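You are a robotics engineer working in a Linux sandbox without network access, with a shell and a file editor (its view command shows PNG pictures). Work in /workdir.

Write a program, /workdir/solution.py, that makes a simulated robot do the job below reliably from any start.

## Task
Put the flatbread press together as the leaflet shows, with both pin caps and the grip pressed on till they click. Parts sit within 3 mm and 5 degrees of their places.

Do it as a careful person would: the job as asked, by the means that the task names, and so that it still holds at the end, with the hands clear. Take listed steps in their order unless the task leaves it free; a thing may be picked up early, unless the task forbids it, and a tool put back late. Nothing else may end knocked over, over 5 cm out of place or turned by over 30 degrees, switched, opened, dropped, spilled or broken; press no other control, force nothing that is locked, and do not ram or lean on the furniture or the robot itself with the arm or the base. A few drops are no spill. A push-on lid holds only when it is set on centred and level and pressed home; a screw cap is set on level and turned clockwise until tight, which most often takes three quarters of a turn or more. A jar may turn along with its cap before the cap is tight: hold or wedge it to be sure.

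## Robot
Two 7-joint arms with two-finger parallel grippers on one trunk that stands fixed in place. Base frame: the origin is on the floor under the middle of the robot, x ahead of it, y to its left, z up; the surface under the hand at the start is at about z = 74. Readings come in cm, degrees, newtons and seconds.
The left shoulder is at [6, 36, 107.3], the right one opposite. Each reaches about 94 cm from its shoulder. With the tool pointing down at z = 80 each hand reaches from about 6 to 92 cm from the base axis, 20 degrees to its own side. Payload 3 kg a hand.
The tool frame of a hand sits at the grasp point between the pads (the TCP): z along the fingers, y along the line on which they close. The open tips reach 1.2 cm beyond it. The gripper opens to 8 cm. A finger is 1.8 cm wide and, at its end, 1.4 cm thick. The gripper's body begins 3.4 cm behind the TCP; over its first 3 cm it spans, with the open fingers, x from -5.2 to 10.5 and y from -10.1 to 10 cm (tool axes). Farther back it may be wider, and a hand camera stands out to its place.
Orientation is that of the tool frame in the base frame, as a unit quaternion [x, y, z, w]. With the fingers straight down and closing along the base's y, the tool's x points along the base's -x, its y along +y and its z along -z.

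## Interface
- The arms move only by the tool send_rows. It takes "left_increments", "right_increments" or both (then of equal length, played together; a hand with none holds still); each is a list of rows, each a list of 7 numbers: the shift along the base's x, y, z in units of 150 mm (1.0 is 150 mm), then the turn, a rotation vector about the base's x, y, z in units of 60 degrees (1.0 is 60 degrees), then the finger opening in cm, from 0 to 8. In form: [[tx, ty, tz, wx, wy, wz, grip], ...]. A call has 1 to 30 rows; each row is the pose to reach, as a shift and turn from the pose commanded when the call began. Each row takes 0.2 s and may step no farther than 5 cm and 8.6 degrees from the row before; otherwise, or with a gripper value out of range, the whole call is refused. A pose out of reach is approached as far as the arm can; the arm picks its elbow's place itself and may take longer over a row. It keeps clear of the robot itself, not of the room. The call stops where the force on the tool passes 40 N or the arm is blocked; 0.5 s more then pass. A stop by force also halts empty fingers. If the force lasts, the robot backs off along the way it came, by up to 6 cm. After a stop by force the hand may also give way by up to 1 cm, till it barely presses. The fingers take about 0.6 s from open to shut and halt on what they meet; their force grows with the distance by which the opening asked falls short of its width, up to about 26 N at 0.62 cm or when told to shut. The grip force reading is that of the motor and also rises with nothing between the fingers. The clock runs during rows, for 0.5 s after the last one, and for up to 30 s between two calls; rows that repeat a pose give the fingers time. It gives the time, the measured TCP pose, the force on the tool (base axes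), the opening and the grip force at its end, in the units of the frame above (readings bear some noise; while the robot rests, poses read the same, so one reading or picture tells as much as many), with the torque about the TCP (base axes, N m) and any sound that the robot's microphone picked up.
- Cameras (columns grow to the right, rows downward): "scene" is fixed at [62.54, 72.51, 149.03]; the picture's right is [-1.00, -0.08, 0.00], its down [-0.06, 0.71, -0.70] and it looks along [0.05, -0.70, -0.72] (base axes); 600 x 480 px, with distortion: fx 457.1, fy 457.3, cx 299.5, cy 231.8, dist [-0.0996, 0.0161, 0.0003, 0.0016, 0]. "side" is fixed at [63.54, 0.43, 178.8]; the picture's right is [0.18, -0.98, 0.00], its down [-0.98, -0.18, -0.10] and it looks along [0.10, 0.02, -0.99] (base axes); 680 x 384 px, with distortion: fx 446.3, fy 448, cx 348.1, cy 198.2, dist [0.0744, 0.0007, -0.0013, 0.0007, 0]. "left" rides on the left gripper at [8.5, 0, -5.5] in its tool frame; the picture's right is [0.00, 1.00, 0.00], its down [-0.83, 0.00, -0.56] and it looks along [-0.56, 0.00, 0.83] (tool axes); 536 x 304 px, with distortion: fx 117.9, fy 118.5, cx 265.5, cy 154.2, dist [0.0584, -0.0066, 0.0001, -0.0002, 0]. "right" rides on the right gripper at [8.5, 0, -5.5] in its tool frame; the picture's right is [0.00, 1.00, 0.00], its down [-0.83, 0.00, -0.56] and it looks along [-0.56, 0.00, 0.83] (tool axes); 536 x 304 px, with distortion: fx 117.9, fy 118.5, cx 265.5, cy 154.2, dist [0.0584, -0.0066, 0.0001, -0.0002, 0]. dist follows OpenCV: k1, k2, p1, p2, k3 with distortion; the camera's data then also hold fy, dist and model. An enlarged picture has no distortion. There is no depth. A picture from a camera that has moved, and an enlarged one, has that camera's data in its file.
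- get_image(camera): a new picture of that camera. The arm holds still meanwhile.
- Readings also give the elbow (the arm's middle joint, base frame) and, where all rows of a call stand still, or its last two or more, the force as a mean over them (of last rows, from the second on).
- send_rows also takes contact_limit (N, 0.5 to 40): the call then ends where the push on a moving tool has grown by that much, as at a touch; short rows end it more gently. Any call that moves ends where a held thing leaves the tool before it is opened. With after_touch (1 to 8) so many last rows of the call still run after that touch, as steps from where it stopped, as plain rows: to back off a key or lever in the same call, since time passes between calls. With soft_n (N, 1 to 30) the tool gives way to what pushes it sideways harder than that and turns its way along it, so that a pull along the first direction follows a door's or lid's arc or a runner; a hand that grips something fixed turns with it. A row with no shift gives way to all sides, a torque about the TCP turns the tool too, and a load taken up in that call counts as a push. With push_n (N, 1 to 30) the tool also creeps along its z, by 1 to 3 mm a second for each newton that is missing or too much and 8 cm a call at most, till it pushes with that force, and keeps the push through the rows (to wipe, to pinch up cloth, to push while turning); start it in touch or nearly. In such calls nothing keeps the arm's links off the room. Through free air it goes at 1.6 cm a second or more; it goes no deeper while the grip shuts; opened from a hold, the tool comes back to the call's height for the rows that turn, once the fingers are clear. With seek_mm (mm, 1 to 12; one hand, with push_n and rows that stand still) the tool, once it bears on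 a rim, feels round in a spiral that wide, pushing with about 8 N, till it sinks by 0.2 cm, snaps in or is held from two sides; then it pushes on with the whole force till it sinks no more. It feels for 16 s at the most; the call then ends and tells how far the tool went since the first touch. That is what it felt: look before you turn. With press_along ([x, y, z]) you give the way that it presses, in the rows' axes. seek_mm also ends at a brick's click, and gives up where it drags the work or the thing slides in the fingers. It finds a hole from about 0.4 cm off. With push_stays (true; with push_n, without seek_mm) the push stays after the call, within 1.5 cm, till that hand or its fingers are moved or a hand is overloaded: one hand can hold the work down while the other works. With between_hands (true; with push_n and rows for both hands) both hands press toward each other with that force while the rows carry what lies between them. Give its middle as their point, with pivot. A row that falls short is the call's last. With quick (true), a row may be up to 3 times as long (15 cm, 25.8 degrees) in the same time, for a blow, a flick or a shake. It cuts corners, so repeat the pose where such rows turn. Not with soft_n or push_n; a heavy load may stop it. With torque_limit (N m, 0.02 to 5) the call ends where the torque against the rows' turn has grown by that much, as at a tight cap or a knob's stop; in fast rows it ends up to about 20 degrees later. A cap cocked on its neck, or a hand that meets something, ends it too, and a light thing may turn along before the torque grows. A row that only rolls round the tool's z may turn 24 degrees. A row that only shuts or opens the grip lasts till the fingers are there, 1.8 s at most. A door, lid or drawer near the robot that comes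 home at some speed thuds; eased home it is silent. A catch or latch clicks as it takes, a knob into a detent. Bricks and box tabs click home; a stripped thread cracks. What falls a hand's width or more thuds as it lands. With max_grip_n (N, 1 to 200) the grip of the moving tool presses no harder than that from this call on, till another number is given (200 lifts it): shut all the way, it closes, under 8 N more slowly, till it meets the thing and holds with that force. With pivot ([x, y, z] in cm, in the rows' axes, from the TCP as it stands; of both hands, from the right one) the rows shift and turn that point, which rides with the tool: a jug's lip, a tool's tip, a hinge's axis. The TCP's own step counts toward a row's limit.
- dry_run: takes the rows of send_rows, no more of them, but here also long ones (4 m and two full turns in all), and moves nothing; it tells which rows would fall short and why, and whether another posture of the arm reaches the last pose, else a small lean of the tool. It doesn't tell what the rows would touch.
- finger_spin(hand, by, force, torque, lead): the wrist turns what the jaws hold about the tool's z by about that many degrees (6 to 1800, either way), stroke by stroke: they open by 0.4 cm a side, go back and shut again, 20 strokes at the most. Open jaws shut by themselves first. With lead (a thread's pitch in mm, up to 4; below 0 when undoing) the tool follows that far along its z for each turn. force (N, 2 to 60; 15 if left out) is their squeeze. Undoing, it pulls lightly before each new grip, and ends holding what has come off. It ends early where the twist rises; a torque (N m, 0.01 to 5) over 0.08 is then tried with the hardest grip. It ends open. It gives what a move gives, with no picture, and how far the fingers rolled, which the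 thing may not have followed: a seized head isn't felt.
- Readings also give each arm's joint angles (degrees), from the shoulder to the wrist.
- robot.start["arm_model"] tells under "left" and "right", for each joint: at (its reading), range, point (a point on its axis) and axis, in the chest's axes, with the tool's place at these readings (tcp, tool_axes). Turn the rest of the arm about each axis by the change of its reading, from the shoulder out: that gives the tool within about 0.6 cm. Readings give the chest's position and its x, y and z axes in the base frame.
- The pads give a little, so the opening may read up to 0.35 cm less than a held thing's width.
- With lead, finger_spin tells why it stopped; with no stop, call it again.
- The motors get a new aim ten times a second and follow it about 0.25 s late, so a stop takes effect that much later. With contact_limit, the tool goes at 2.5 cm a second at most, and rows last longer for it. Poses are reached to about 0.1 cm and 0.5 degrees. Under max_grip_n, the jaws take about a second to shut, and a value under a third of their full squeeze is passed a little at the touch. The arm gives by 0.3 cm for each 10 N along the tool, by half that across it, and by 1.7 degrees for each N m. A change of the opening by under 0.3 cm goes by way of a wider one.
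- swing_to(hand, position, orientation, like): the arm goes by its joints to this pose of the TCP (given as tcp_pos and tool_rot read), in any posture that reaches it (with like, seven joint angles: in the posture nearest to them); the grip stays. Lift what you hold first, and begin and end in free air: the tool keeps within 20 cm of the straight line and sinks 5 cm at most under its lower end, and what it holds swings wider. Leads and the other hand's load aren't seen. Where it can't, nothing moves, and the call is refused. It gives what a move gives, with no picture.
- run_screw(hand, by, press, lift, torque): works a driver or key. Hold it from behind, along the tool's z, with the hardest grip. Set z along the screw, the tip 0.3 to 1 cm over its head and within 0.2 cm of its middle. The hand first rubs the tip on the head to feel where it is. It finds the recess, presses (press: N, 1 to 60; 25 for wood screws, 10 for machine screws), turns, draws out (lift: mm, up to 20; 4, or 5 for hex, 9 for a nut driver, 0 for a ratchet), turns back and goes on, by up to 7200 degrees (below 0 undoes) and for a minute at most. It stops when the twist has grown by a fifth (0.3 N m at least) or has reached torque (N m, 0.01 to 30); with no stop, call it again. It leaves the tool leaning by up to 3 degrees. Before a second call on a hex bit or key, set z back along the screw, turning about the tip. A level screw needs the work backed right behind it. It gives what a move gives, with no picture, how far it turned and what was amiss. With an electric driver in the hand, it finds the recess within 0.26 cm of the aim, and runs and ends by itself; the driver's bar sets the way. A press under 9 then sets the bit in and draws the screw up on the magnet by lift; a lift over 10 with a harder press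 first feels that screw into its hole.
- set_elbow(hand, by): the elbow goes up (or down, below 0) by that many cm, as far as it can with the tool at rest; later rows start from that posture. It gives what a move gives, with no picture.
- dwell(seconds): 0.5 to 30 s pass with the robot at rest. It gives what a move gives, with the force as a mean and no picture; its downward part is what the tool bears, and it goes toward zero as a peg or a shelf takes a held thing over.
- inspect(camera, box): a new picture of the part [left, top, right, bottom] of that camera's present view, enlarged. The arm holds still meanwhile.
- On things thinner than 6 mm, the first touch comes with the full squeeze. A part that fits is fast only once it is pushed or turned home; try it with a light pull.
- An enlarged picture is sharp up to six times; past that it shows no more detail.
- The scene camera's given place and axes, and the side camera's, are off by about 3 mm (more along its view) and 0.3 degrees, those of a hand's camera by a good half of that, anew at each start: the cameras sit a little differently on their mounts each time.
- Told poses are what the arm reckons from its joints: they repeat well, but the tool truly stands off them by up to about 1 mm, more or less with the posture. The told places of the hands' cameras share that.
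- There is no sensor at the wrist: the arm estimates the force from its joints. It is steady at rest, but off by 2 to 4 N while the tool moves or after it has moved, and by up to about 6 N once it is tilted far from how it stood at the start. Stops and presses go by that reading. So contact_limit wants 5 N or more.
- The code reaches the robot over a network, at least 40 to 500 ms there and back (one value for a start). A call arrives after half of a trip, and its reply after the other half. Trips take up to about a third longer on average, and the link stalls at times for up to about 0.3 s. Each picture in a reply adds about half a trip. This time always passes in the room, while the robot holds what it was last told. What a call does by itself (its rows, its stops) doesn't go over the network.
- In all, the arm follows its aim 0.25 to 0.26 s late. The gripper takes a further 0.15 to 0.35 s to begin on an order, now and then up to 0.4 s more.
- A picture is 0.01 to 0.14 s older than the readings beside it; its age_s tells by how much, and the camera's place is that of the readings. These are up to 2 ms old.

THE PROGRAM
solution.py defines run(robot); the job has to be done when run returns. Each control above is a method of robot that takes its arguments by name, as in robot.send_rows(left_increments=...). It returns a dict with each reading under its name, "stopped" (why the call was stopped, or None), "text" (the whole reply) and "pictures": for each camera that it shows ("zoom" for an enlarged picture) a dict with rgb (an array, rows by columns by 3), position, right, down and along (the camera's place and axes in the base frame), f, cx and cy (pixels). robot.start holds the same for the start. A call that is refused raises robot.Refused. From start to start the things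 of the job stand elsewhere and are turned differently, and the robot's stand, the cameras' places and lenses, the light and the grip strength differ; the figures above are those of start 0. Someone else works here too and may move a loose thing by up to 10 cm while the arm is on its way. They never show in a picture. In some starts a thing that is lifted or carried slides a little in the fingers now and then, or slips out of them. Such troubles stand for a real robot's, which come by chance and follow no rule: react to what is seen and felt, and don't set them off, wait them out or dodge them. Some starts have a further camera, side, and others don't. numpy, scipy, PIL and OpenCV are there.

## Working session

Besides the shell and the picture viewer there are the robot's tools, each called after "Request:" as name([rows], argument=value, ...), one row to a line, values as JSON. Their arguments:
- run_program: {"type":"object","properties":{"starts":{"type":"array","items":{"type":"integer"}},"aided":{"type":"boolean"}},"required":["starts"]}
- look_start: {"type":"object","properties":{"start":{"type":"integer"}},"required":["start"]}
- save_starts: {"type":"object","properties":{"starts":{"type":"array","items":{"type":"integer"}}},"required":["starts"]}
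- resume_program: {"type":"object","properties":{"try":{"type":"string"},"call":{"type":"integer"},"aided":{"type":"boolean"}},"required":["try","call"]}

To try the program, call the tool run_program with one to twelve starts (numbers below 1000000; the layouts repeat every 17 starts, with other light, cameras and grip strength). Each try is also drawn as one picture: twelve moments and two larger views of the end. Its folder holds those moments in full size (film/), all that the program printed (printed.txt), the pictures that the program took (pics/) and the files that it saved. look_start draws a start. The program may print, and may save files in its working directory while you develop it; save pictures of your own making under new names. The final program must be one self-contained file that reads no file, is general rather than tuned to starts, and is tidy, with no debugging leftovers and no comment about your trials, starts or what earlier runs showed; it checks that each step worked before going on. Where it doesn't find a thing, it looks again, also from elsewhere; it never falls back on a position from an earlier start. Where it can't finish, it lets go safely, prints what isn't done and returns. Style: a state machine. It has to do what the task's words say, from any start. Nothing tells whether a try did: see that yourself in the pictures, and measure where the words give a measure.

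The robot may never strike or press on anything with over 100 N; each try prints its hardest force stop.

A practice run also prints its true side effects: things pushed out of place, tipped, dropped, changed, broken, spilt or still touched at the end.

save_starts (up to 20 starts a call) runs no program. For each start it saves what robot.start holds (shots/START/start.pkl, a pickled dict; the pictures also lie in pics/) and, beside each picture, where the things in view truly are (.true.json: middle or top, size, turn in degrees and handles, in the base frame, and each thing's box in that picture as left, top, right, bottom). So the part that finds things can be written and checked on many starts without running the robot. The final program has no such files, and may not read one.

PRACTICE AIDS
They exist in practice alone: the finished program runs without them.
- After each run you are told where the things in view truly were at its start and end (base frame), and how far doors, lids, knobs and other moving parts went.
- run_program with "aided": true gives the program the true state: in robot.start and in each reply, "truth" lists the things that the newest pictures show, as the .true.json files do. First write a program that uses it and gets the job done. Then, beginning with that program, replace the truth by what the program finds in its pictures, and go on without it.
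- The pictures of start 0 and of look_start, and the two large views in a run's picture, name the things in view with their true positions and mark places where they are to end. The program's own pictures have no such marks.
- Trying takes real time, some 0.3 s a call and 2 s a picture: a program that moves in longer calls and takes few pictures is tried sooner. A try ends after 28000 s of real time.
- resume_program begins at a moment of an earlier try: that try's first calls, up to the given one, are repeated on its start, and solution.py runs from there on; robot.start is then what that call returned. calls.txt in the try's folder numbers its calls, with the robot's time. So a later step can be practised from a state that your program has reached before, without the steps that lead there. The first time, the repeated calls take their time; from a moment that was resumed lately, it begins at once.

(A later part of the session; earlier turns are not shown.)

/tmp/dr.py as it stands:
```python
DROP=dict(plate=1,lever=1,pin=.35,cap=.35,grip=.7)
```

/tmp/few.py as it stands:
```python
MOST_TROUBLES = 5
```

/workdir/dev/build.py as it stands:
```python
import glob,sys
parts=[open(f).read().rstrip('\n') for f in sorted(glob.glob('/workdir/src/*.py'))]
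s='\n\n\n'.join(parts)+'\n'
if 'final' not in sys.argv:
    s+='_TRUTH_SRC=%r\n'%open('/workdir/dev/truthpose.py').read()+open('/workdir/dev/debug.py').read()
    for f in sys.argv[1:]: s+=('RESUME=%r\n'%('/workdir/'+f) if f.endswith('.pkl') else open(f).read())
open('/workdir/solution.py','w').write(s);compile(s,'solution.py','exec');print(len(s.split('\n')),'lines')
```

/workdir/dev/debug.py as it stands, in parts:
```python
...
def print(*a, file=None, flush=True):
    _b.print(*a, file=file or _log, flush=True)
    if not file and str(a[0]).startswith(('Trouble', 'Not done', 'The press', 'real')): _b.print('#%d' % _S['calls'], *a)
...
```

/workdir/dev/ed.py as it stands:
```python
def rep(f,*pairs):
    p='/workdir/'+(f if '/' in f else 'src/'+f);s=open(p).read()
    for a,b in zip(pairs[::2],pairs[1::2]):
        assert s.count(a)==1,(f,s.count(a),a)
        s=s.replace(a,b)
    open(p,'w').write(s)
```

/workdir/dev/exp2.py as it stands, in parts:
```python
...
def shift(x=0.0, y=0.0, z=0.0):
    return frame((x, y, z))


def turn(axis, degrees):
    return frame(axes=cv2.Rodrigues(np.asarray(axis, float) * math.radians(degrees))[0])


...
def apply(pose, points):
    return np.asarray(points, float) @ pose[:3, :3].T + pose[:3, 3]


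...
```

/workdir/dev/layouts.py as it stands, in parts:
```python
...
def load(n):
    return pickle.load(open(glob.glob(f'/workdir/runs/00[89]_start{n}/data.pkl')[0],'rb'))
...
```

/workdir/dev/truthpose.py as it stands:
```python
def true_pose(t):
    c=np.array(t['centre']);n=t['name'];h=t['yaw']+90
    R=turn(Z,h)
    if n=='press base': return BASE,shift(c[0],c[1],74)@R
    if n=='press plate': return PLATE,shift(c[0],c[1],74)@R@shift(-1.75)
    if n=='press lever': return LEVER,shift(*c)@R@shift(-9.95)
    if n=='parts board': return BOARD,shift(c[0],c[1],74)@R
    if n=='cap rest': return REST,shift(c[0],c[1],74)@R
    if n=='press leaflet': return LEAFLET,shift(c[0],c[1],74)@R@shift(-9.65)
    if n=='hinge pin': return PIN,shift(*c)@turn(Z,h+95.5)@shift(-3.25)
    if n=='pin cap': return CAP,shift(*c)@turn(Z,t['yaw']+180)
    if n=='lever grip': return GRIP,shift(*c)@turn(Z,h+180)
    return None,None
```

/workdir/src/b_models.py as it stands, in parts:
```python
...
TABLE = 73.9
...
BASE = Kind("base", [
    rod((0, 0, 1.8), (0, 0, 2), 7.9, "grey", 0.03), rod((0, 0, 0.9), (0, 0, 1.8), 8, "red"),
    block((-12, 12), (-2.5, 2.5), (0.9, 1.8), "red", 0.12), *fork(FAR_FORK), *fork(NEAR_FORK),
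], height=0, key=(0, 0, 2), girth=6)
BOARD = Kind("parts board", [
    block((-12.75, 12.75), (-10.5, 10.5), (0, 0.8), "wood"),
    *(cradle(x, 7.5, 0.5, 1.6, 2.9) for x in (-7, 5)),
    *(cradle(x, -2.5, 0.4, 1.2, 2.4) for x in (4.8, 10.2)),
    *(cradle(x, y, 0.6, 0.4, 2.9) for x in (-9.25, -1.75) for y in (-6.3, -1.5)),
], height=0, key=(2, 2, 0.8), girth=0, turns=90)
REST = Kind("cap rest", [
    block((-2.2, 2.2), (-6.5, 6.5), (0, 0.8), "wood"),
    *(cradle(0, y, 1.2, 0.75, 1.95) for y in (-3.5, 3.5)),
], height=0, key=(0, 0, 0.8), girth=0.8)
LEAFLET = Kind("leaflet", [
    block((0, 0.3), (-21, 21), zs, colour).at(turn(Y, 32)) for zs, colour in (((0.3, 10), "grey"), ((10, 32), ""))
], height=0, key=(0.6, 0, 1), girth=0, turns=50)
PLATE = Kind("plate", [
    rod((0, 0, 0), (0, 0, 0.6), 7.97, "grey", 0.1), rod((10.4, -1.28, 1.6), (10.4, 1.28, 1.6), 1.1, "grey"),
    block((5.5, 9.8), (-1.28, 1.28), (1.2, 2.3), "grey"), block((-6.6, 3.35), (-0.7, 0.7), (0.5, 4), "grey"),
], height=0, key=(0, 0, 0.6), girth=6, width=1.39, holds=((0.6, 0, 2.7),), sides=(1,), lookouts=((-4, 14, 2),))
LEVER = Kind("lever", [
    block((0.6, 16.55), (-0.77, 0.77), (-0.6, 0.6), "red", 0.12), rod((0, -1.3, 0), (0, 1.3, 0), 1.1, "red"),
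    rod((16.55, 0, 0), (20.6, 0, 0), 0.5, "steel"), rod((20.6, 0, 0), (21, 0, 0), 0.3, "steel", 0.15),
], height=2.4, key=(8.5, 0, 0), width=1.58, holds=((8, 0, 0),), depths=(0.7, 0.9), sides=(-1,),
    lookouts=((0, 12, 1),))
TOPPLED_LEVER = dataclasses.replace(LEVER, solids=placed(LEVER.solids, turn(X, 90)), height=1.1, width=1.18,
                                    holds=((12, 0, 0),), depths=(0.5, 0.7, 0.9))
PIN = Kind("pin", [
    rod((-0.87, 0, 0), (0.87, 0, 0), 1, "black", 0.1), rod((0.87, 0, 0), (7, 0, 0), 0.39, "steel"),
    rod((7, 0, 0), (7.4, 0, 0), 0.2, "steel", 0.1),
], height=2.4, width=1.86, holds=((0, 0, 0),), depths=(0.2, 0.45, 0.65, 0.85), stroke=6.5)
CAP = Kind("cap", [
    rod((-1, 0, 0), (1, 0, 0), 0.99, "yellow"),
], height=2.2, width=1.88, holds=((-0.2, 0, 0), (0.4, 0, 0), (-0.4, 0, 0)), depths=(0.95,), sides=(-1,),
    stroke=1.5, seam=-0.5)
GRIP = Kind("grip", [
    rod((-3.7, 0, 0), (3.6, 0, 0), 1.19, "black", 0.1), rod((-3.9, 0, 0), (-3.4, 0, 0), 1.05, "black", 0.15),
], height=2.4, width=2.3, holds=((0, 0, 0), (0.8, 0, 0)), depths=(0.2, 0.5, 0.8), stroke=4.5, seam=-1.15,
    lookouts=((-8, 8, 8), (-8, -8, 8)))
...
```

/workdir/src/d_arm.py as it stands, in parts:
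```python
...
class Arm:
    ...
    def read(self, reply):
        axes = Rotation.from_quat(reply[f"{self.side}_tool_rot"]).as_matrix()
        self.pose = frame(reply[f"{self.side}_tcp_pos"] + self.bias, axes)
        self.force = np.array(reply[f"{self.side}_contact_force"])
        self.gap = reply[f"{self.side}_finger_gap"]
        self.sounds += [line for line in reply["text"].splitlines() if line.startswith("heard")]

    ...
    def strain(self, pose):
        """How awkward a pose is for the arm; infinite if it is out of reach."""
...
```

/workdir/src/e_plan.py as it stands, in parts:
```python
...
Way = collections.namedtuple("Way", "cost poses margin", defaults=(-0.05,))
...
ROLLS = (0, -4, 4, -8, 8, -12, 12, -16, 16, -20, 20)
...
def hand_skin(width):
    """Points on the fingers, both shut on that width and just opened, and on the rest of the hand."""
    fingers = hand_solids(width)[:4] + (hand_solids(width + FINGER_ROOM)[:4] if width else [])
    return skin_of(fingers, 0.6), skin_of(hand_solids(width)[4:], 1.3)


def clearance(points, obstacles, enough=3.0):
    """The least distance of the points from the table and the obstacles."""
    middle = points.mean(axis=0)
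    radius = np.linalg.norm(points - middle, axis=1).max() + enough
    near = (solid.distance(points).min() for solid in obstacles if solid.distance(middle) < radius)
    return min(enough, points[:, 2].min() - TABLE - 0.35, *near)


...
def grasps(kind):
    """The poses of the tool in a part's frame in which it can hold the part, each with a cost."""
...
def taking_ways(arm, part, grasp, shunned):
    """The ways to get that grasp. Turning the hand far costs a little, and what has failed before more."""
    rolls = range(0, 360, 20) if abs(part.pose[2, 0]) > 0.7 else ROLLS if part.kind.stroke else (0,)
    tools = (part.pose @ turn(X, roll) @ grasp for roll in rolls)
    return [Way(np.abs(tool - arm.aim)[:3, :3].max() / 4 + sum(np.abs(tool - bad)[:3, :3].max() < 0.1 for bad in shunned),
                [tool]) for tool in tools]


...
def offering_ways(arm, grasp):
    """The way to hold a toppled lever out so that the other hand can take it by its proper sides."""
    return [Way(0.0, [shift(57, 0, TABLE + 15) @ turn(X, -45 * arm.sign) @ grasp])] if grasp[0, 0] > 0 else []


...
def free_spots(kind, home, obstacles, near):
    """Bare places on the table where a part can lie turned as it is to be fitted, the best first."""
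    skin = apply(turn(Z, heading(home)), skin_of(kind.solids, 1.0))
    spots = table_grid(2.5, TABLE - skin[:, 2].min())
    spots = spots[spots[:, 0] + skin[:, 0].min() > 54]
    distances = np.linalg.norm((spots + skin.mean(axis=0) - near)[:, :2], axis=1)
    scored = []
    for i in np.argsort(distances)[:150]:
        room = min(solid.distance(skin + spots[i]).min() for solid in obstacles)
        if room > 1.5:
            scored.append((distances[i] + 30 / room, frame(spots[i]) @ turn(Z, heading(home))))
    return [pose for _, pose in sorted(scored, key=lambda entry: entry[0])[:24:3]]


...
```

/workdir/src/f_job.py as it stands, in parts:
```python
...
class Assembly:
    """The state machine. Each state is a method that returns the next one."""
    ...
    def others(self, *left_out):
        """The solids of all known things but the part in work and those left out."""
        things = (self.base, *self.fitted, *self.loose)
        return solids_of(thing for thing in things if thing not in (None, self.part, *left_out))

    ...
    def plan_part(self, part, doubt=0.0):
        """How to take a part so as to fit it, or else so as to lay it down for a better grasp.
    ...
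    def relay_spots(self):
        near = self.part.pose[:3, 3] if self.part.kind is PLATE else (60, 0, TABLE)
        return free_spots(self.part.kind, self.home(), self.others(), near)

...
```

```bash
cd /workdir; cat src/c_vision.py; ls /tmp/few.py /tmp/dr.py; ls runs/023_start58 | head -60
```

```text
# ---------------------------------------------------------------- pictures

def shades(rgb):
    """Redness, yellowness and log brightness of white-balanced pixels."""
    r, g, b = np.moveaxis(rgb, -1, 0)
    return np.array([(r - g) / (r + g + 20), (g - b) / (g + b + 20), np.log((r + g + b) / 3 + 10)])


def ramp(value, zero, one):
    return np.clip((value - zero) / (one - zero), 0, 1)


def off_table(shade):
    """How unlike the teal table top a shade is."""
    return ramp(shade[0], -0.07, -0.025)


def colour_likeness(colour, shade):
    red, yellow, light = shade
    if colour == "red":
        return ramp(red - yellow, 0.04, 0.14)
    if colour == "yellow":
        return ramp(yellow, 0.16, 0.36)
    if colour == "black":
        return ramp(np.hypot(red, yellow), 0.2, 0.1) * ramp(light, 5.45, 5.1)
    return ramp(np.hypot(red, yellow), 0.36, 0.24)


def edge_likeness(colour, inside, outside):
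    """How much a step between two shades looks like the border of a thing of that colour."""
    red, yellow, light = inside - outside
    if colour == "red":
        step = ramp(red, 0.04, 0.18)
    elif colour == "yellow":
        step = np.maximum(ramp(yellow, 0.05, 0.18), ramp(light, 0.45, 0.8))
    elif colour == "wood":
        step = ramp(red + yellow, 0.02, 0.12)
    elif colour == "black":
        step = np.maximum(ramp(np.hypot(red, yellow), 0.03, 0.12), ramp(-light, 0.1, 0.5))
    else:
        step = np.maximum(ramp(np.hypot(red, yellow), 0.02, 0.09), 0.8 * ramp(np.abs(light), 0.04, 0.3))
    return step * colour_likeness(colour, inside)


class Picture:
    """A white-balanced picture, its camera, and what is known to stand in its way."""

    def __init__(self, data, pose=None, gains=(1, 1, 1), screens=()):
        self.rgb = cv2.GaussianBlur(data["rgb"] * np.float32(gains), (0, 0), 0.7)
        self.pose = self.told_pose(data) if pose is None else pose
        self.focal = np.array([data["f"], data.get("fy", data["f"])])
        self.centre = np.array([data["cx"], data["cy"]])
        self.lens = data.get("dist", (0, 0))
        self.size = np.array(self.rgb.shape[1::-1])
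        self.screens = list(screens)
        self.shades = shades(self.rgb)

    @property
    def eye(self):
        return self.pose[:3, 3]

    @staticmethod
    def told_pose(data):
        axes = np.column_stack([data["right"], data["down"], data["along"]])
        return frame(data["position"], Rotation.from_matrix(axes).as_matrix())

    def project(self, points):
        local = (np.asarray(points, float) - self.eye) @ self.pose[:3, :3]
        flat = local[..., :2] / np.maximum(local[..., 2:], 1e-3)
        square = np.minimum(np.sum(flat ** 2, axis=-1, keepdims=True), 6.0)
        return flat * (1 + self.lens[0] * square + self.lens[1] * square ** 2) * self.focal + self.centre

    def contains(self, pixels, margin=3):
        return np.all((pixels > margin) & (pixels < self.size - 1 - margin), axis=-1)

    def shows(self, points, others=()):
        """Which of the points lie in the picture with nothing known in front of them."""
        shown = self.contains(self.project(points))
        for screen in (*self.screens, *others):
            shown &= screen.hit(self.eye, unit(points - self.eye)) > np.linalg.norm(points - self.eye, axis=1)
        return shown

    def shade_at(self, points):
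        pixels = np.clip(self.project(points) + 0.5, 0, self.size - 1).astype(int)
        return self.shades[:, pixels[..., 1], pixels[..., 0]]

    def sample(self, pixels):
        flat = np.float32(pixels).reshape(len(pixels), -1, 2)
        rgb = cv2.remap(self.rgb, flat, None, cv2.INTER_LINEAR, borderMode=cv2.BORDER_REPLICATE)
        return rgb.reshape(*pixels.shape[:-1], 3)


def silhouette(solids, others, eye, spacing, margin):
    """The outline of the solids where it is in view, with their colour inside it and another outside.

    Gives points, outward normals and colours. The margin is an angle as seen from the eye.
    """
    outlines = [solid.outline(eye, spacing) for solid in solids if solid.colour]
    everything = sorted(solids, key=lambda solid: not solid.colour) + list(others)
    palette = np.array([solid.colour for solid in everything])
    points, normals = (np.concatenate(a) for a in zip(*outlines))
    owner = np.repeat(np.arange(len(outlines)), [len(outline[0]) for outline in outlines])
    depth = np.linalg.norm(points - eye, axis=1)
    front = ray_depths(everything, eye, points)
    front[owner, np.arange(len(owner))] = np.inf
    keep = front.min(axis=0) > depth - 0.02
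    for side in (-1, 1):
        beside = ray_depths(everything, eye, points + side * (margin * depth + 0.06)[:, None] * normals)
        nearest, colour = beside.min(axis=0), palette[beside.argmin(axis=0)]
        alike = colour == palette[owner]
        keep &= np.isinf(nearest) | (alike if side < 0 else ~alike & (colour != "") & (nearest > depth - 0.3))
    return points[keep], normals[keep], palette[owner[keep]]


class Contour:
    """The outline of some solids in a picture, and the edges found across it."""

    def __init__(self, picture, solids, others, reach, spacing):
        points, normals, colours = silhouette(solids, [*others, *picture.screens], picture.eye,
                                              spacing, 2.5 / picture.focal[0])
        keep = picture.contains(picture.project(points), 5)
        self.points, self.normals = points[keep], normals[keep]
        self.pixels = picture.project(self.points)
        self.scale, self.across = np.zeros(0), np.zeros((0, 2))
        self.offsets = self.weights = np.zeros((0, 1))
        if keep.any():
            self._search(picture, colours[keep], reach)

    def _search(self, picture, colours, reach):
        tangents = unit(np.cross(self.normals, self.points - picture.eye))
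        tangents = unit(picture.project(self.points + 0.01 * tangents) - self.pixels)
        across = tangents[:, ::-1] * (1, -1)
        moved = picture.project(self.points + 0.01 * self.normals) - self.pixels
        scale = np.sum(moved * across, axis=1) / 0.01
        self.across, self.scale = across * np.sign(scale)[:, None], np.abs(scale)
        span = int(np.clip(reach * np.median(self.scale), 4, 80))
        steps = np.arange(-span - 3, span + 4)
        lines = self.pixels[:, None] + steps[:, None] * self.across[:, None]
        rgb = np.mean([picture.sample(lines + k * tangents[:, None]) for k in (-1.5, 0, 1.5)], axis=0)
        slope = np.linalg.norm(rgb[:, 3:-1] - rgb[:, 1:-3], axis=2)
        before, here, after = slope[:, :-2], slope[:, 1:-1], slope[:, 2:]
        peaks = (here > before) & (here >= after) & (here > 5)
        fine = 0.5 * (after - before) / np.maximum(2 * here - before - after, 1e-6)
        self.offsets = (steps[3:-3] + np.clip(fine, -0.5, 0.5)) / self.scale[:, None]
        inside, outside = (rgb[:, :-6] + rgb[:, 1:-5]) / 2, (rgb[:, 6:] + rgb[:, 5:-1]) / 2
        sharp = ramp(here / (np.linalg.norm(outside - inside, axis=2) + 1), 0.2, 0.45)
        self.weights = peaks * sharp
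        for colour in set(colours):
            rows = colours == colour
            self.weights[rows] *= edge_likeness(colour, shades(inside[rows]), shades(outside[rows]))

    def match(self, expected, width):
        """For each point, the offset of the edge near the expected one, and the trust in it."""
        width = np.maximum(width, 1.0 / self.scale)[:, None]
        near = self.weights * np.exp(-0.5 * ((self.offsets - expected[:, None]) / width) ** 2)
        sharp = near ** 2
        return np.sum(sharp * self.offsets, axis=1) / (sharp.sum(axis=1) + 1e-9), near.max(axis=1)


Fit = collections.namedtuple("Fit", "pose quality seen weakest", defaults=(None, 0.0, 0.0, 0.0))
COMPASS = np.array([(math.cos(a), math.sin(a)) for a in np.radians(range(0, 360, 15))])


def best_fit(fits):
    return max(fits, key=lambda fit: fit.quality)


def fit_pose(pictures, solids, guess, spread, others=(), reach=0.8, spacing=0.25):
    """Moves the solids from the guessed pose till their outline lies on the pictures' edges.

    spread tells how far the guess may be off: cm along, then degrees about, its own axes.
    The quality is the share of the outline that found an edge, weakest that share on its
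    worst side, and seen the number of its points in view.
    """
    spread = np.maximum(np.r_[spread[:3], np.radians(spread[3:])], 1e-5)
    to_own = np.kron(np.eye(2), guess[:3, :3].T)
    stiffness = to_own.T @ np.diag(spread ** -2.0) @ to_own
    pose, total, trust = guess, np.zeros(6), np.zeros(0)
    for width in np.geomspace(reach / 2, 0.03, 5):
        contours = [Contour(p, placed(solids, pose), others, 2.5 * width, spacing) for p in pictures]
        slopes = [np.hstack([c.normals, np.cross(c.points - pose[:3, 3], c.normals)]) for c in contours]
        stacked = np.vstack(slopes)
        if len(stacked) < 6:
            return Fit(guess)
        noise = 1.0 / np.concatenate([c.scale for c in contours]) + width
        step = np.zeros(6)
        for _ in range(5):
            matches = [c.match(s @ step, width) for c, s in zip(contours, slopes)]
            offsets, trust = (np.concatenate(a) for a in zip(*matches))
            weighted = stacked.T * trust / noise ** 2
            step = np.linalg.solve(weighted @ stacked + stiffness, weighted @ offsets - stiffness @ total)
        total += step
        pose = nudged(pose, step[:3], np.degrees(step[3:]))
    found = ramp(trust, 0.02, 0.3)
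    sides = COMPASS @ np.vstack([c.across for c in contours]).T > 0.7
    return Fit(pose, found.mean(), len(found), np.min((sides @ found + 1.6) / (sides.sum(axis=1) + 2)))


def table_grid(step, z):
    xs, ys = np.arange(52, 108, step), np.arange(-52, 62, step)
    return np.stack(np.meshgrid(xs, ys, [z]), axis=-1).reshape(-1, 3)


def unexplained(picture, kind, points, known):
    """Which of the points are not in line with a known solid of the kind's main colour."""
    free = np.ones(len(points), bool)
    for solid in known:
        if solid.colour == kind.solids[0].colour:
            free &= np.isinf(solid.hit(picture.eye, unit(points - picture.eye)))
    return free


def likely_poses(picture, kind, posture, count, known=()):
    """Slides the thing's outline from above over the table; gives the poses that suit best."""
    solids, key = placed(kind.solids, posture), apply(posture, kind.key)
    size = solids[0].half.max()
    step = np.clip(size / 12, 0.3, 1.0)
    points, normals, colours = silhouette(solids, (), key + 300 * Z, 0.5 + size / 8, 0.0005)
    seeds = table_grid(step, TABLE + kind.height + key[2])
    seeds = seeds[picture.contains(picture.project(seeds))]
    middle = np.median(picture.shade_at(seeds[:, None] + kind.girth * COMPASS[::3] @ (X, Y)), axis=2, keepdims=True)
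    ring = picture.shade_at(seeds[:, None] + 1.7 * size * COMPASS[::2] @ (X, Y))
    stands_out = np.mean(edge_likeness(solids[0].colour, middle, ring) * off_table(middle), axis=1) > 0.4
    seeds = seeds[stands_out & (picture.shows(seeds) | (size > 10)) & unexplained(picture, kind, seeds, known)]
    if not len(seeds):
        return []
    yaws = np.arange(-kind.turns, kind.turns, np.clip(25 / np.abs(points - key).max(), 3, 15))
    sides = np.argmax(normals[:, :2] @ COMPASS[::6].T, axis=1)
    scores = np.zeros((len(yaws), len(seeds)))
    for score, yaw in zip(scores, yaws):
        inside, outside = (picture.shade_at(seeds[:, None] + apply(turn(Z, yaw), points - key + by * normals))
                           for by in (-0.9 * step, 0.2 + step))
        edges = off_table(inside)
        for colour in set(colours):
            own = colours == colour
            edges[:, own] *= edge_likeness(colour, inside[..., own], outside[..., own])
        score += np.exp(np.mean([np.log(edges[:, sides == side].mean(axis=1) + 0.05) for side in set(sides)], axis=0))
    poses, enough = [], max(0.25, 0.6 * scores.max())
    while len(poses) < count and scores.max() > enough:
        i, j = np.unravel_index(scores.argmax(), scores.shape)
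        poses.append(frame(seeds[j]) @ turn(Z, yaws[i]) @ frame(-key) @ posture)
        alike = np.abs((yaws - yaws[i] + 180) % 360 - 180) < 40
        scores[np.ix_(alike, np.linalg.norm(seeds - seeds[j], axis=1) < 1 + size)] = 0
    return poses


def coloured_share(picture, kind, pose, others):
    """How much of a thing in that pose has the colour that it should have in the picture."""
    solids, shares = placed(kind.solids, pose), []
    for solid in solids[:2]:
        points = apply(solid.pose, np.array(list(itertools.product((-0.45, 0, 0.45), repeat=3))) * solid.half)
        foremost = ray_depths(solids, picture.eye, points).argmin(axis=0)
        uncovered = np.array([solids[i].colour == solid.colour for i in foremost])
        shade = picture.shade_at(points[uncovered & picture.shows(points, others)])
        if solid.colour and shade.size:
            bright = ramp(shade[2], 4.2, 4.8) if solid.colour == "steel" else 1
            shares.append(np.mean(colour_likeness(solid.colour, shade) * off_table(shade) * bright))
    return min(shares, default=0.0)


def mouth_evidence(pictures, kind, pose):
    """How dark a sleeve's bore and seam look where they would be with its mouth toward its x."""
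    length, radius = kind.solids[0].half[:2]
    ring = np.array([(0, math.cos(a), math.sin(a)) for a in np.radians(range(0, 360, 10))])
    evidence = 0.0
    for picture in pictures:
        def light(x, circle):
            points = apply(pose, x * X + circle)
            points = points[picture.shows(points)]
            return np.mean(picture.shade_at(points)[2]) if len(points) else np.nan

        toward = unit(apply(inverse(pose), picture.eye) - length * X)
        if toward[0] > 0.25:
            evidence += np.nan_to_num(light(length, 0.75 * radius * ring) - light(length, 0.2 * ring) - 0.2)
        band = radius * ring[ring @ toward > 0.3]
        profile = np.array([light(kind.seam + x, band) for x in np.arange(-0.32, 0.33, 0.04)])
        evidence += np.nan_to_num(np.minimum(profile[:-6], profile[6:]) - profile[3:-3]).max()
    return evidence


def fit_lying(pictures, kind, guess, others, slope=None):
    """Fits a thing that lies near the guess, at that slope if one is given; the quality also counts its colour."""
    spread = (1, 1, bool(kind.holds), 0, 0, 10)
    if slope is not None:
        guess = frame(guess[:3, 3]) @ turn(Z, heading(guess)) @ turn(Y, slope)
    elif kind.holds:
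        spread = (1, 1, 1, 0, 6, 10) if kind.stroke else (1, 1, 1, 3 * (kind is PLATE), 3, 10)
    spacing = 0.15 + kind.solids[0].half.max() / 30
    fit = fit_pose(pictures, kind.solids, guess, spread, others, 1.2, spacing)
    again = fit_pose(pictures, kind.solids, fit.pose, spread, others, 0.5, spacing)
    share = max(coloured_share(picture, kind, again.pose, others) for picture in pictures)
    doubts = ramp(share, 0.1, 0.5) * ramp(again.seen, 8, 25) * ramp(again.weakest, -0.1, 0.4)
    return again._replace(quality=again.quality * doubts)


def seek(pictures, kind, others, known):
    """The best fit of a thing of that kind anywhere on the table, apart from the known solids."""
    postures = [frame()] + [shift(z=z) for z in (-1.2, 2) if kind.holds and kind.height + z > 0]
    if kind is CAP:
        postures += [posture @ turn(Y, -90) for posture in postures]
    best = Fit()
    for posture, picture in itertools.product(postures, pictures[::-2]):
        if best.quality < 0.88:
            guesses = likely_poses(picture, kind, posture, 6, known)
            fits = (fit_lying(pictures, kind, guess, others) for guess in guesses)
            fits = (fit for fit in fits if unexplained(picture, kind, apply(fit.pose, [kind.key]), known).all())
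            best = best_fit([best, *fits])
    return best
/tmp/dr.py
/tmp/few.py
calls.txt
film
film.png
follow.txt
log.txt
pics
printed.txt
solution.py
st102_release.pkl
st105_check.pkl
st110_approach.pkl
st115_pick.pkl
st120_carry.pkl
st124_brace.pkl
st128_line_up.pkl
st130_slide_on.pkl
st132_press.pkl
st135_release.pkl
st139_check.pkl
st144_approach.pkl
st150_pick.pkl
st154_carry.pkl
st157_recover.pkl
st160_survey.pkl
st171_approach.pkl
st180_recover.pkl
st183_survey.pkl
st18_approach.pkl
st193_approach.pkl
st198_recover.pkl
st201_survey.pkl
st211_approach.pkl
st216_recover.pkl
st219_survey.pkl
st229_approach.pkl
st234_recover.pkl
st237_survey.pkl
st23_pick.pkl
st247_approach.pkl
st252_give_up.pkl
st28_carry.pkl
st33_recover.pkl
st36_survey.pkl
st48_approach.pkl
st4_survey.pkl
st54_pick.pkl
st59_carry.pkl
st63_line_up.pkl
st72_seat.pkl
st74_release.pkl
st77_check.pkl
st82_approach.pkl
st88_pick.pkl
st93_carry.pkl
st97_line_up.pkl
st99_slide_on.pkl
v001.pkl
v001.png
v002.pkl
v002.png
```

```bash
cd /workdir; python3 dev/build.py /tmp/few.py runs/023_start58/st157_recover.pkl; sed -n 150,162p runs/023_start58/calls.txt | cut -c1-200
```

```text
1595 lines
150 254.7 s inspect
151 256.3 s send_rows
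152 259.9 s send_rows
153 261.4 s send_rows
154 262.8 s send_rows
155 262.9 s inspect
156 266.1 s send_rows
157 266.9 s send_rows
158 267.6 s send_rows
159 268.4 s send_rows
160 269.8 s send_rows
161 271.6 s send_rows
162 273.0 s send_rows
```

Request:
resume_program(try="023_start58", call=157, aided=true)

```text
start 58: the program ran to its end; ended at 358 s after 46 calls; force stops 0; side effects: none; picture: runs/024_start58/film.png
truly, at the start (base frame, cm): press plate middle [66.6, 28.5, 76.0], turned -3.0 degrees; press lever middle [69.6, -13.6, 77.0], turned -77.0 degrees; hinge pin middle [70.4, -25.7, 77.0], turned -82.0 degrees; hinge pin middle [63.1, -27.4, 77.0], turned -82.0 degrees; pin cap middle [81.3, 19.5, 76.6], turned 90.0 degrees; pin cap middle [81.2, 26.5, 76.6], turned 90.0 degrees; lever grip middle [78.9, -21.7, 77.0], turned -77.0 degrees; parts board middle [71.1, -20.9, 75.5], turned -77.0 degrees; press base middle [72.0, 3.5, 77.8], turned -90.0 degrees; cap rest middle [81.3, 23.0, 75.1], turned -90.0 degrees
truly, at the end (base frame, cm): press plate middle [73.7, 3.5, 78.0], turned -90.0 degrees; press lever middle [70.9, -7.2, 75.0], turned 11.0 degrees; hinge pin middle [82.4, 3.3, 77.5], turned -180.0 degrees; hinge pin middle [63.1, -27.4, 77.0], turned -159.0 degrees; pin cap middle [81.2, 19.4, 76.6], turned 180.0 degrees; pin cap middle [82.4, 7.1, 77.5], turned -180.0 degrees; lever grip middle [79.0, -21.7, 77.0], turned -77.0 degrees; parts board middle [71.1, -20.9, 75.5], turned -77.0 degrees; cap rest middle [81.3, 22.9, 75.1], turned -90.0 degrees; press base middle [72.0, 3.5, 77.8], turned -90.0 degrees
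#176 Trouble: the lever lies where no hand can take it.
#179 Trouble: no lever lies where a hand can take it.
#197 Trouble: the lever lies where no hand can take it.
#200 Trouble: no lever lies where a hand can take it.
#200 Not done: lever, lever's pin, lever's pin cap, grip
#203 real 86s cpu 50s pictures 61
```

```bash
cd /workdir; cat runs/024_start58/log.txt | cut -c1-200; ls runs/024_start58 | grep st1
```

```text
[0s #157] recover 
[270s #160] survey 
    seek v48 leaflet q0.84 [98.53  4.37 73.9 ] h-2.3 p0.0
    seek v51 leaflet q0.97 [98.48  4.95 73.9 ] h-5.0 p-0.0
    seek v50 base q0.95 [72.04  3.45 73.9 ] h0.0 p-0.0 ERR [ 0.04 -0.05 -0.05] (-90.0,0)
    seek v50 lever q0.81 [61.29 -9.35 75.11] h12.1 p-1.2 ERR [ 0.11 -0.06 -0.11] (11.0,92)
    seek v50 cap q0.98 [81.35 19.27 76.56] h88.4 p-2.5 ERR [ 0.15 -0.13 -0.04] (180.0,90)
    seek v50 grip q0.97 [ 79.   -21.8   76.84] h11.5 p-4.9 ERR [-0.15 -0.13 -0.15] (-77.0,91)
    seek v50 pin q0.95 [ 63.83 -30.82  76.72] h104.2 p-1.7 ERR [-0.06 -0.27 -0.37] (-159.0,90)
    seek v50 parts board q0.99 [ 71.11 -21.08  73.9 ] h12.9 p0.0 ERR [ 0.01 -0.18 -0.15] (-77.0,0)
    seek v50 cap rest q0.97 [81.58 22.87 73.9 ] h0.0 p-0.0 ERR [ 0.28 -0.03 -0.15] (-90.0,0)
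[278s #171] approach 
    part v53 q0.95/243 lever TOPPLED [61.2  -9.09 75.09] h10.7 p-0.0 ERR [ 0.08 -0.05  0.09] (11.0,92)
Trouble: the lever lies where no hand can take it.
[308s #176] recover 
Trouble: no lever lies where a hand can take it.
[311s #179] recover 
[314s #182] survey 
    seek v56 leaflet q0.85 [98.5   4.36 73.9 ] h-2.3 p0.0
    seek v59 leaflet q0.96 [98.53  4.92 73.9 ] h-4.9 p0.0
    seek v58 base q0.95 [72.02  3.45 73.9 ] h0.0 p-0.0 ERR [ 0.02 -0.05 -0.05] (-90.0,0)
    seek v58 lever q0.80 [61.27 -9.34 75.17] h12.1 p-1.3 ERR [ 0.09 -0.05 -0.06] (11.0,92)
    seek v58 cap q0.97 [81.33 19.25 76.56] h-91.5 p1.6 ERR [ 0.13 -0.15 -0.04] (180.0,90)
    seek v58 grip q0.96 [ 78.97 -21.77  76.9 ] h11.5 p-5.1 ERR [-0.17 -0.1  -0.09] (-77.0,91)
    seek v58 pin q0.96 [ 63.84 -30.81  76.66] h104.1 p-2.3 ERR [-0.05 -0.26 -0.46] (-159.0,90)
    seek v58 parts board q0.99 [ 71.11 -21.06  73.9 ] h12.9 p0.0 ERR [ 0.01 -0.16 -0.15] (-77.0,0)
    seek v58 cap rest q0.96 [81.54 22.86 73.9 ] h-179.8 p0.0 ERR [ 0.24 -0.04 -0.15] (-90.0,0)
[322s #192] approach 
    part v61 q0.96/245 lever TOPPLED [61.2  -9.05 74.98] h10.7 p-0.0 ERR [ 0.07 -0.01 -0.02] (11.0,92)
Trouble: the lever lies where no hand can take it.
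[350s #197] recover 
Trouble: no lever lies where a hand can take it.
[354s #200] give_up 
Not done: lever, lever's pin, lever's pin cap, grip
real 86s cpu 50s pictures 61
st157_recover.pkl
st160_survey.pkl
st171_approach.pkl
st176_recover.pkl
st179_recover.pkl
st182_survey.pkl
st192_approach.pkl
st197_recover.pkl
```

View /workdir/runs/024_start58/film.png

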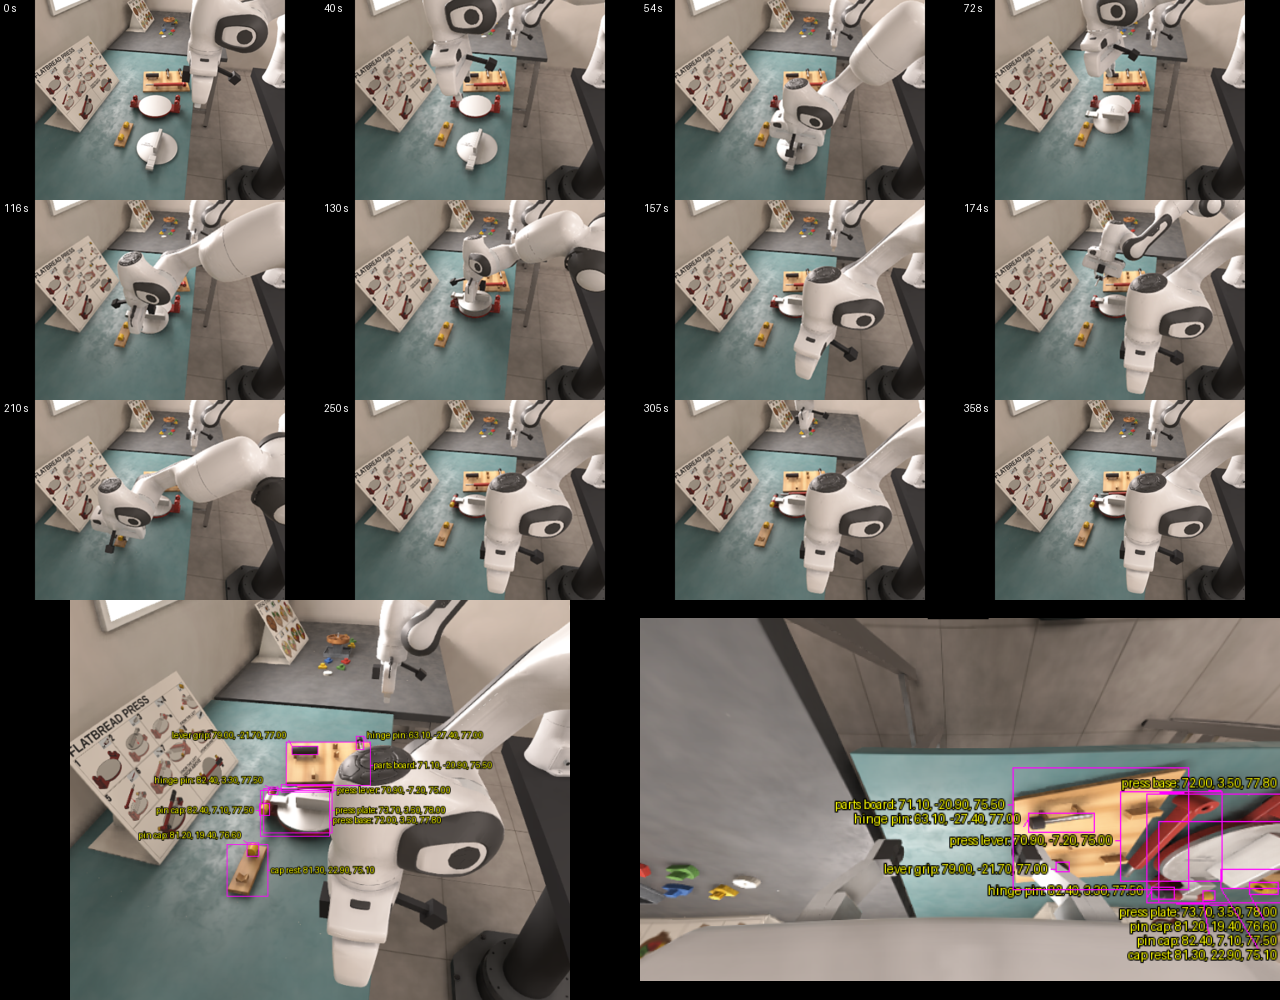

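```bash
cd /workdir; cat > /tmp/e.py <<'EOF'
exec(open('dev/ed.py').read())
rep('src/b_models.py', "holds=((12, 0, 0),), depths=(0.5, 0.7, 0.9))", "holds=((12, 0, 0), (8.5, 0, 0), (5, 0, 0)), depths=(0.5, 0.7, 0.9))")
rep('src/e_plan.py', """    return [Way(0.0, [shift(57, 0, TABLE + 15) @ turn(X, -45 * arm.sign) @ grasp])] if grasp[0, 0] > 0 else []
""", """    if grasp[0, 0] < 0 or grasp[0, 3] < 11:
        return []
    return [Way(0.0, [shift(57, 0, TABLE + 15) @ turn(X, -45 * arm.sign) @ grasp])]
""")
EOF
python3 /tmp/e.py; python3 dev/build.py /tmp/few.py runs/024_start58/st171_approach.pkl; head -3 runs/024_start58/calls.txt; sed -n 169,173p runs/024_start58/calls.txt
```

```text
1597 lines
1 1.1 s dwell
2 1.1 s get_image
3 2.3 s dwell
169 278.5 s send_rows
170 278.6 s inspect
171 278.7 s inspect
172 305.2 s send_rows
173 307.0 s send_rows
```

Request:
resume_program(try="024_start58", call=171, aided=true)

```text
start 58: the program ran to its end; ended at 349 s after 37 calls; force stops 0; side effects: none; picture: runs/025_start58/film.png
truly, at the start (base frame, cm): press plate middle [66.6, 28.5, 76.0], turned -3.0 degrees; press lever middle [69.6, -13.6, 77.0], turned -77.0 degrees; hinge pin middle [70.4, -25.7, 77.0], turned -82.0 degrees; hinge pin middle [63.1, -27.4, 77.0], turned -82.0 degrees; pin cap middle [81.3, 19.5, 76.6], turned 90.0 degrees; pin cap middle [81.2, 26.5, 76.6], turned 90.0 degrees; lever grip middle [78.9, -21.7, 77.0], turned -77.0 degrees; parts board middle [71.1, -20.9, 75.5], turned -77.0 degrees; press base middle [72.0, 3.5, 77.8], turned -90.0 degrees; cap rest middle [81.3, 23.0, 75.1], turned -90.0 degrees
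truly, at the end (base frame, cm): press plate middle [73.7, 3.5, 78.0], turned -90.0 degrees; press lever middle [70.9, -7.2, 75.0], turned 11.0 degrees; hinge pin middle [82.4, 3.3, 77.5], turned -180.0 degrees; hinge pin middle [63.1, -27.4, 77.0], turned -159.0 degrees; pin cap middle [81.2, 19.4, 76.6], turned 180.0 degrees; pin cap middle [82.4, 7.1, 77.5], turned -180.0 degrees; lever grip middle [79.0, -21.7, 77.0], turned -77.0 degrees; parts board middle [71.1, -20.9, 75.5], turned -77.0 degrees; cap rest middle [81.3, 22.9, 75.1], turned -90.0 degrees; press base middle [72.0, 3.5, 77.8], turned -90.0 degrees
#176 Trouble: the lever lies where no hand can take it.
#179 Trouble: no lever lies where a hand can take it.
#197 Trouble: the lever lies where no hand can take it.
#205 Trouble: the lever lies where no hand can take it.
#205 Not done: lever, lever's pin, lever's pin cap, grip
#208 real 62s cpu 31s pictures 63
```

```bash
cd /workdir; cat > dev/snap.py <<'EOF'
# exec(open('dev/snap.py').read()); job=snap('runs/X/stN_state.pkl')
import glob,pickle as _pk,numpy as np
exec('\n\n'.join(open(f).read() for f in sorted(glob.glob('/workdir/src/*.py'))))
np.set_printoptions(precision=2, suppress=True, linewidth=200)
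_OBJ = {k.name: k for k in (BASE, BOARD, REST, LEAFLET, PLATE, LEVER, PIN, CAP, GRIP)}
_OBJ['toppled'] = TOPPLED_LEVER; _OBJ['robot']=None
_OBJ.update({c.__name__: c for c in (Thing, Arm, Way, Plan, Picture, Solid, Fit)})
class _U(_pk.Unpickler):
    def persistent_load(s, k): return _OBJ[k]
def snap(f):
    job = Assembly.__new__(Assembly); job.__dict__, _ = _U(open(f, 'rb')).load(); return job
EOF
cat > /tmp/t.py <<'EOF'
exec(open('dev/snap.py').read()); job=snap('runs/025_start58/st176_recover.pkl')
p=job.part; print(p.pose, p.kind is TOPPLED_LEVER)
arm=job.right
for cost,g in grasps(p.kind):
    if abs(g[0,2])>0.01: continue
    tool=p.pose@g
    fingers, body = (apply(tool, pts) for pts in hand_skin(p.kind.width))
    print(g[:3,3], g[0,0], arm.strain(tool), clearance(fingers, job.others(), .5), fingers[:,2].min(), clearance(body, job.others(),1.5))
print(job.relay_spots())
EOF
python3 /tmp/t.py
```

```text
[[ 0.98 -0.18  0.   61.19]
 [ 0.18  0.98  0.   -9.06]
 [-0.    0.    1.   74.98]
 [ 0.    0.    0.    1.  ]] True
[12.   0.   0.5] -1.0 0.15645246210073266 -0.2591257243534192 74.27915771140789 -0.6721957889123471
[12.  -0.   0.5] 1.0 0.15645246210073266 -0.2591257243534192 74.27915771140789 -0.6721957889123489
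[12.   0.   0.7] -1.0 0.1556299628035361 -0.27915871382081375 74.4791577114079 -0.6721957376345724
[12.  -0.   0.7] 1.0 0.15562996280353647 -0.27915871382081375 74.4791577114079 -0.6721957376345742
[12.   0.   0.9] -1.0 0.15483036542338338 -0.3958126111226843 74.6791577114079 -0.5721858427657935
[12.  -0.   0.9] 1.0 0.15483036542338305 -0.3958126111226834 74.6791577114079 -0.5721858427657935
[8.5 0.  0.5] -1.0 0.10259781827922371 -0.04476540193331058 74.27915816013801 -0.0929168117583069
[ 8.5 -0.   0.5] 1.0 0.10259781827922401 -0.04476540193331058 74.27915816013801 -0.09291681175830513
[8.5 0.  0.7] -1.0 0.10222430563011525 -0.0447654491908871 74.479158160138 -0.0929168630360826
[ 8.5 -0.   0.7] 1.0 0.10222430563011556 -0.0447654491908871 74.479158160138 -0.09291686303608082
[8.5 0.  0.9] -1.0 0.10186000672357173 0.11839593775277368 74.679158160138 -0.09291691431385729
[ 8.5 -0.   0.9] 1.0 0.1018600067235718 0.11839593775277368 74.679158160138 -0.09291691431385551
[5.  0.  0.5] -1.0 0.07641554630914603 0.02915860886811006 74.27915860886812 -0.4708561885678014
[ 5.  -0.   0.5] 1.0 0.07641554630914611 0.02915860886811006 74.27915860886812 -0.4708561885678014
[5.  0.  0.7] -1.0 0.07619634229233109 0.2291586088681129 74.47915860886812 -0.47085619396418266
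[ 5.  -0.   0.7] 1.0 0.07619634229233117 0.2291586088681129 74.47915860886812 -0.47085619396418266
[5.  0.  0.9] -1.0 0.07598220376917128 0.42915860886810153 74.67915860886811 -0.470856199360564
[ 5.  -0.   0.9] 1.0 0.07598220376917128 0.42915860886810153 74.67915860886811 -0.470856199360564
[array([[ 1. , -0. ,  0. , 57. ],
       [ 0. ,  1. ,  0. , 15.5],
       [ 0. ,  0. ,  1. , 75.2],
       [ 0. ,  0. ,  0. ,  1. ]])]
```

```bash
cd /workdir; cat > /tmp/e.py <<'EOF'
exec(open('dev/ed.py').read())
rep('src/e_plan.py', '''    """The ways to get that grasp. Turning the hand far costs a little, and what has failed before more."""
    rolls = range(0, 360, 20) if abs(part.pose[2, 0]) > 0.7 else ROLLS if part.kind.stroke else (0,)
    tools = (part.pose @ turn(X, roll) @ grasp for roll in rolls)
    return [Way(np.abs(tool - arm.aim)[:3, :3].max() / 4 + sum(np.abs(tool - bad)[:3, :3].max() < 0.1 for bad in shunned),
                [tool]) for tool in tools]
''', '''    """The ways to get that grasp. It costs to turn the hand far, to twist a bar or to repeat what failed."""
    on_end = abs(part.pose[2, 0]) > 0.7
    ways = []
    for roll in range(0, 360, 20) if on_end else (0,) if part.kind is PLATE else ROLLS:
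        tool = part.pose @ turn(X, roll) @ grasp
        turning, *unlike_failures = (np.abs(tool - pose)[:3, :3].max() for pose in (arm.aim, *shunned))
        twist = 0 if part.kind.stroke else abs(roll)
        ways.append(Way((turning + twist) / 4 + sum(unlike < 0.1 for unlike in unlike_failures), [tool]))
    return ways
''', "np.argsort(distances)[:150]", "np.argsort(distances)[:250]")
EOF
python3 /tmp/e.py; cat > /tmp/t.py <<'EOF'
exec(open('dev/snap.py').read()); job=snap('runs/025_start58/st176_recover.pkl')
import time
p=job.part; t=time.time()
pl=job.plan_part(p); print(pl.cost, pl.arm.side, pl.tool, pl.grasp, time.time()-t)
print([s[:3,3] for s in job.relay_spots()])
EOF
python3 /tmp/t.py; python3 dev/build.py /tmp/few.py runs/024_start58/st171_approach.pkl
```

```text
13.378243986554558 right [[-0.98 -0.18 -0.03 69.56]
 [-0.18  0.97  0.14 -7.61]
 [ 0.    0.14 -0.99 75.87]
 [ 0.    0.    0.    1.  ]] [[-1.   0.   0.   8.5]
 [ 0.   1.   0.   0. ]
 [-0.   0.  -1.   0.9]
 [ 0.   0.   0.   1. ]] 1.3805930614471436
[array([57. , 15.5, 75.2]), array([77. , 13. , 75.2])]
1601 lines
```

Request:
resume_program(try="024_start58", call=171, aided=true)

```text
start 58: the program ran to its end; ended at 520 s after 153 calls; force stops 0; side effects: none; picture: runs/026_start58/film.png
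truly, at the start (base frame, cm): press plate middle [66.6, 28.5, 76.0], turned -3.0 degrees; press lever middle [69.6, -13.6, 77.0], turned -77.0 degrees; hinge pin middle [70.4, -25.7, 77.0], turned -82.0 degrees; hinge pin middle [63.1, -27.4, 77.0], turned -82.0 degrees; pin cap middle [81.3, 19.5, 76.6], turned 90.0 degrees; pin cap middle [81.2, 26.5, 76.6], turned 90.0 degrees; lever grip middle [78.9, -21.7, 77.0], turned -77.0 degrees; parts board middle [71.1, -20.9, 75.5], turned -77.0 degrees; press base middle [72.0, 3.5, 77.8], turned -90.0 degrees; cap rest middle [81.3, 23.0, 75.1], turned -90.0 degrees
truly, at the end (base frame, cm): press plate middle [73.7, 3.5, 78.0], turned -90.0 degrees; press lever middle [71.5, 3.5, 80.6], turned 90.0 degrees; hinge pin middle [82.4, 3.3, 77.5], turned -180.0 degrees; hinge pin middle [61.6, 3.3, 80.5], turned -180.0 degrees; pin cap middle [61.6, 7.1, 80.5], turned 0.0 degrees; pin cap middle [82.4, 7.1, 77.5], turned -180.0 degrees; lever grip middle [82.0, 3.5, 80.6], turned -90.0 degrees; parts board middle [71.1, -20.9, 75.5], turned -77.0 degrees; cap rest middle [81.2, 22.9, 75.1], turned -90.0 degrees; press base middle [72.0, 3.5, 77.8], turned -90.0 degrees
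#324 The press is put together.
#324 real 158s cpu 12s pictures 87
```

```bash
cd /workdir; sed -n 1,48p runs/026_start58/log.txt | cut -c1-180
```

```text
[0s #171] approach 
    part v53 q0.96/244 lever TOPPLED [61.18 -9.08 75.03] h10.7 p-0.0 ERR [ 0.06 -0.04  0.03] (11.0,92)
[284s #176] pick right cost 13.3 lean [8. 1.] spin 11
      #179 r [69.63, -7.5, 76.07] F [-0.9, 1.8, 0.9] gap 2.63 0.0 
      #180 r [69.64, -7.53, 76.08] gap 1.18 38.1
      #181 r [69.57, -7.54, 79.47] gap 1.18 37.7
[295s #181] carry 
    load v54 q0.99/213 off [-0.06 -0.01  0.2 ] h-0.1 p-1.5 ERR [-0.05 -0.08 -0.09] (-66.0,92)
[295s #182] hand_over 
[295s #182] lay_down 
      #186 r [65.62, 15.54, 76.23] F [-0.1, 0.6, -2.3] gap 1.18 37.6 
[306s #188] approach 
    part v56 q0.89/250 lever TOPPLED [56.75 15.37 74.99] h0.5 p-0.0 ERR [-0.3  -0.04 -0.01] (0.0,92)
[318s #194] pick left cost 3.0 lean [0. 0.] spin -179
      #197 l [68.78, 15.48, 75.55] F [0.9, 0.6, 0.4] gap 2.59 0.0 
      #198 l [68.78, 15.5, 75.51] gap 1.18 38.4
      #199 l [68.8, 15.56, 78.94] gap 1.18 38.2
[328s #199] carry 
    load v57 q0.77/245 off [0.17 0.04 0.07] h-0.1 p-0.9 ERR [-0.11 -0.1  -0.12] (5.0,92)
[328s #200] hand_over 
    load v58 q0.89/243 off [0.32 0.01 0.14] h0.0 p-1.5 ERR [-0.   -0.12 -0.08] (89.0,90)
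      #205 r [61.75, -0.6, 89.6] F [-3.5, -0.5, 0.4] gap 4.37 0.1 
[343s #208] carry 
    load v59 q0.83/141 off [16.56  0.02 -0.43] h179.9 p1.5 ERR [-0.01 -0.14  0.08] (89.0,90)
    load v60 q0.92/181 off [16.56  0.01 -0.47] h180.0 p1.2 ERR [-0.01 -0.07  0.11] (90.0,91)
    press v60 q0.98/271 [72.05  3.52 73.9 ] h-0.1 p-0.0 ERR [ 0.05  0.02 -0.05] (-90.0,0)
[355s #214] line_up 
    load v61 q0.95/112 off [16.59  0.01 -0.46] h179.9 p1.3 ERR [ 0.01 -0.06  0.13] (90.0,91)
    press v61 q0.99/217 [72.02  3.49 73.9 ] h-0.1 p-0.0 ERR [ 0.02 -0.01 -0.05] (-90.0,0)
[356s #216] seat 
      #217 r [66.29, 3.46, 83.36] F [-0.3, 0.2, 0.7] gap 1.59 38.6 
      #218 r [66.26, 3.59, 81.59] F [-0.8, -0.3, 3.5] gap 1.59 37.7 
[363s #218] release 
[367s #221] check 
    part v63 q0.97/175 lever [61.65  3.57 80.55] h-0.1 p0.0 ERR [-0.   -0.06 -0.05] (90.0,90)
    press v63 q0.95/508 [72.04  3.52 73.9 ] h-0.0 p-0.0 ERR [ 0.04  0.02 -0.05] (-90.0,0)
The lever is in place.
[370s #226] approach 
    part v65 q0.96/188 pin [ 63.87 -30.64  76.83] h103.2 p1.2 ERR [ 0.03 -0.08 -0.1 ] (-159.0,90)
[377s #230] pick right cost 1.0 lean [1. 0.] spin 103
      #233 r [63.89, -30.58, 77.16] F [-0.3, 0.4, 0.8] gap 3.22 0.0 
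      #234 r [63.89, -30.59, 77.15] gap 1.89 38.1
      #235 r [63.8, -30.58, 80.6] gap 1.89 38.2
[386s #235] carry 
    load v66 q0.95/90 off [ 0.1   0.01 -0.01] h-0.0 p-0.0 ERR [ 0.04 -0.   -0.12] (-164.0,90)
    load v67 q0.99/90 off [ 0.12  0.   -0.03] h-0.2 p0.1 ERR [ 0.01  0.07 -0.07] (107.0,91)
    press v67 q0.96/191 [72.09  3.57 73.9 ] h0.1 p-0.0 ERR [ 0.09  0.07 -0.05] (-90.0,0)
[390s #239] line_up 
```

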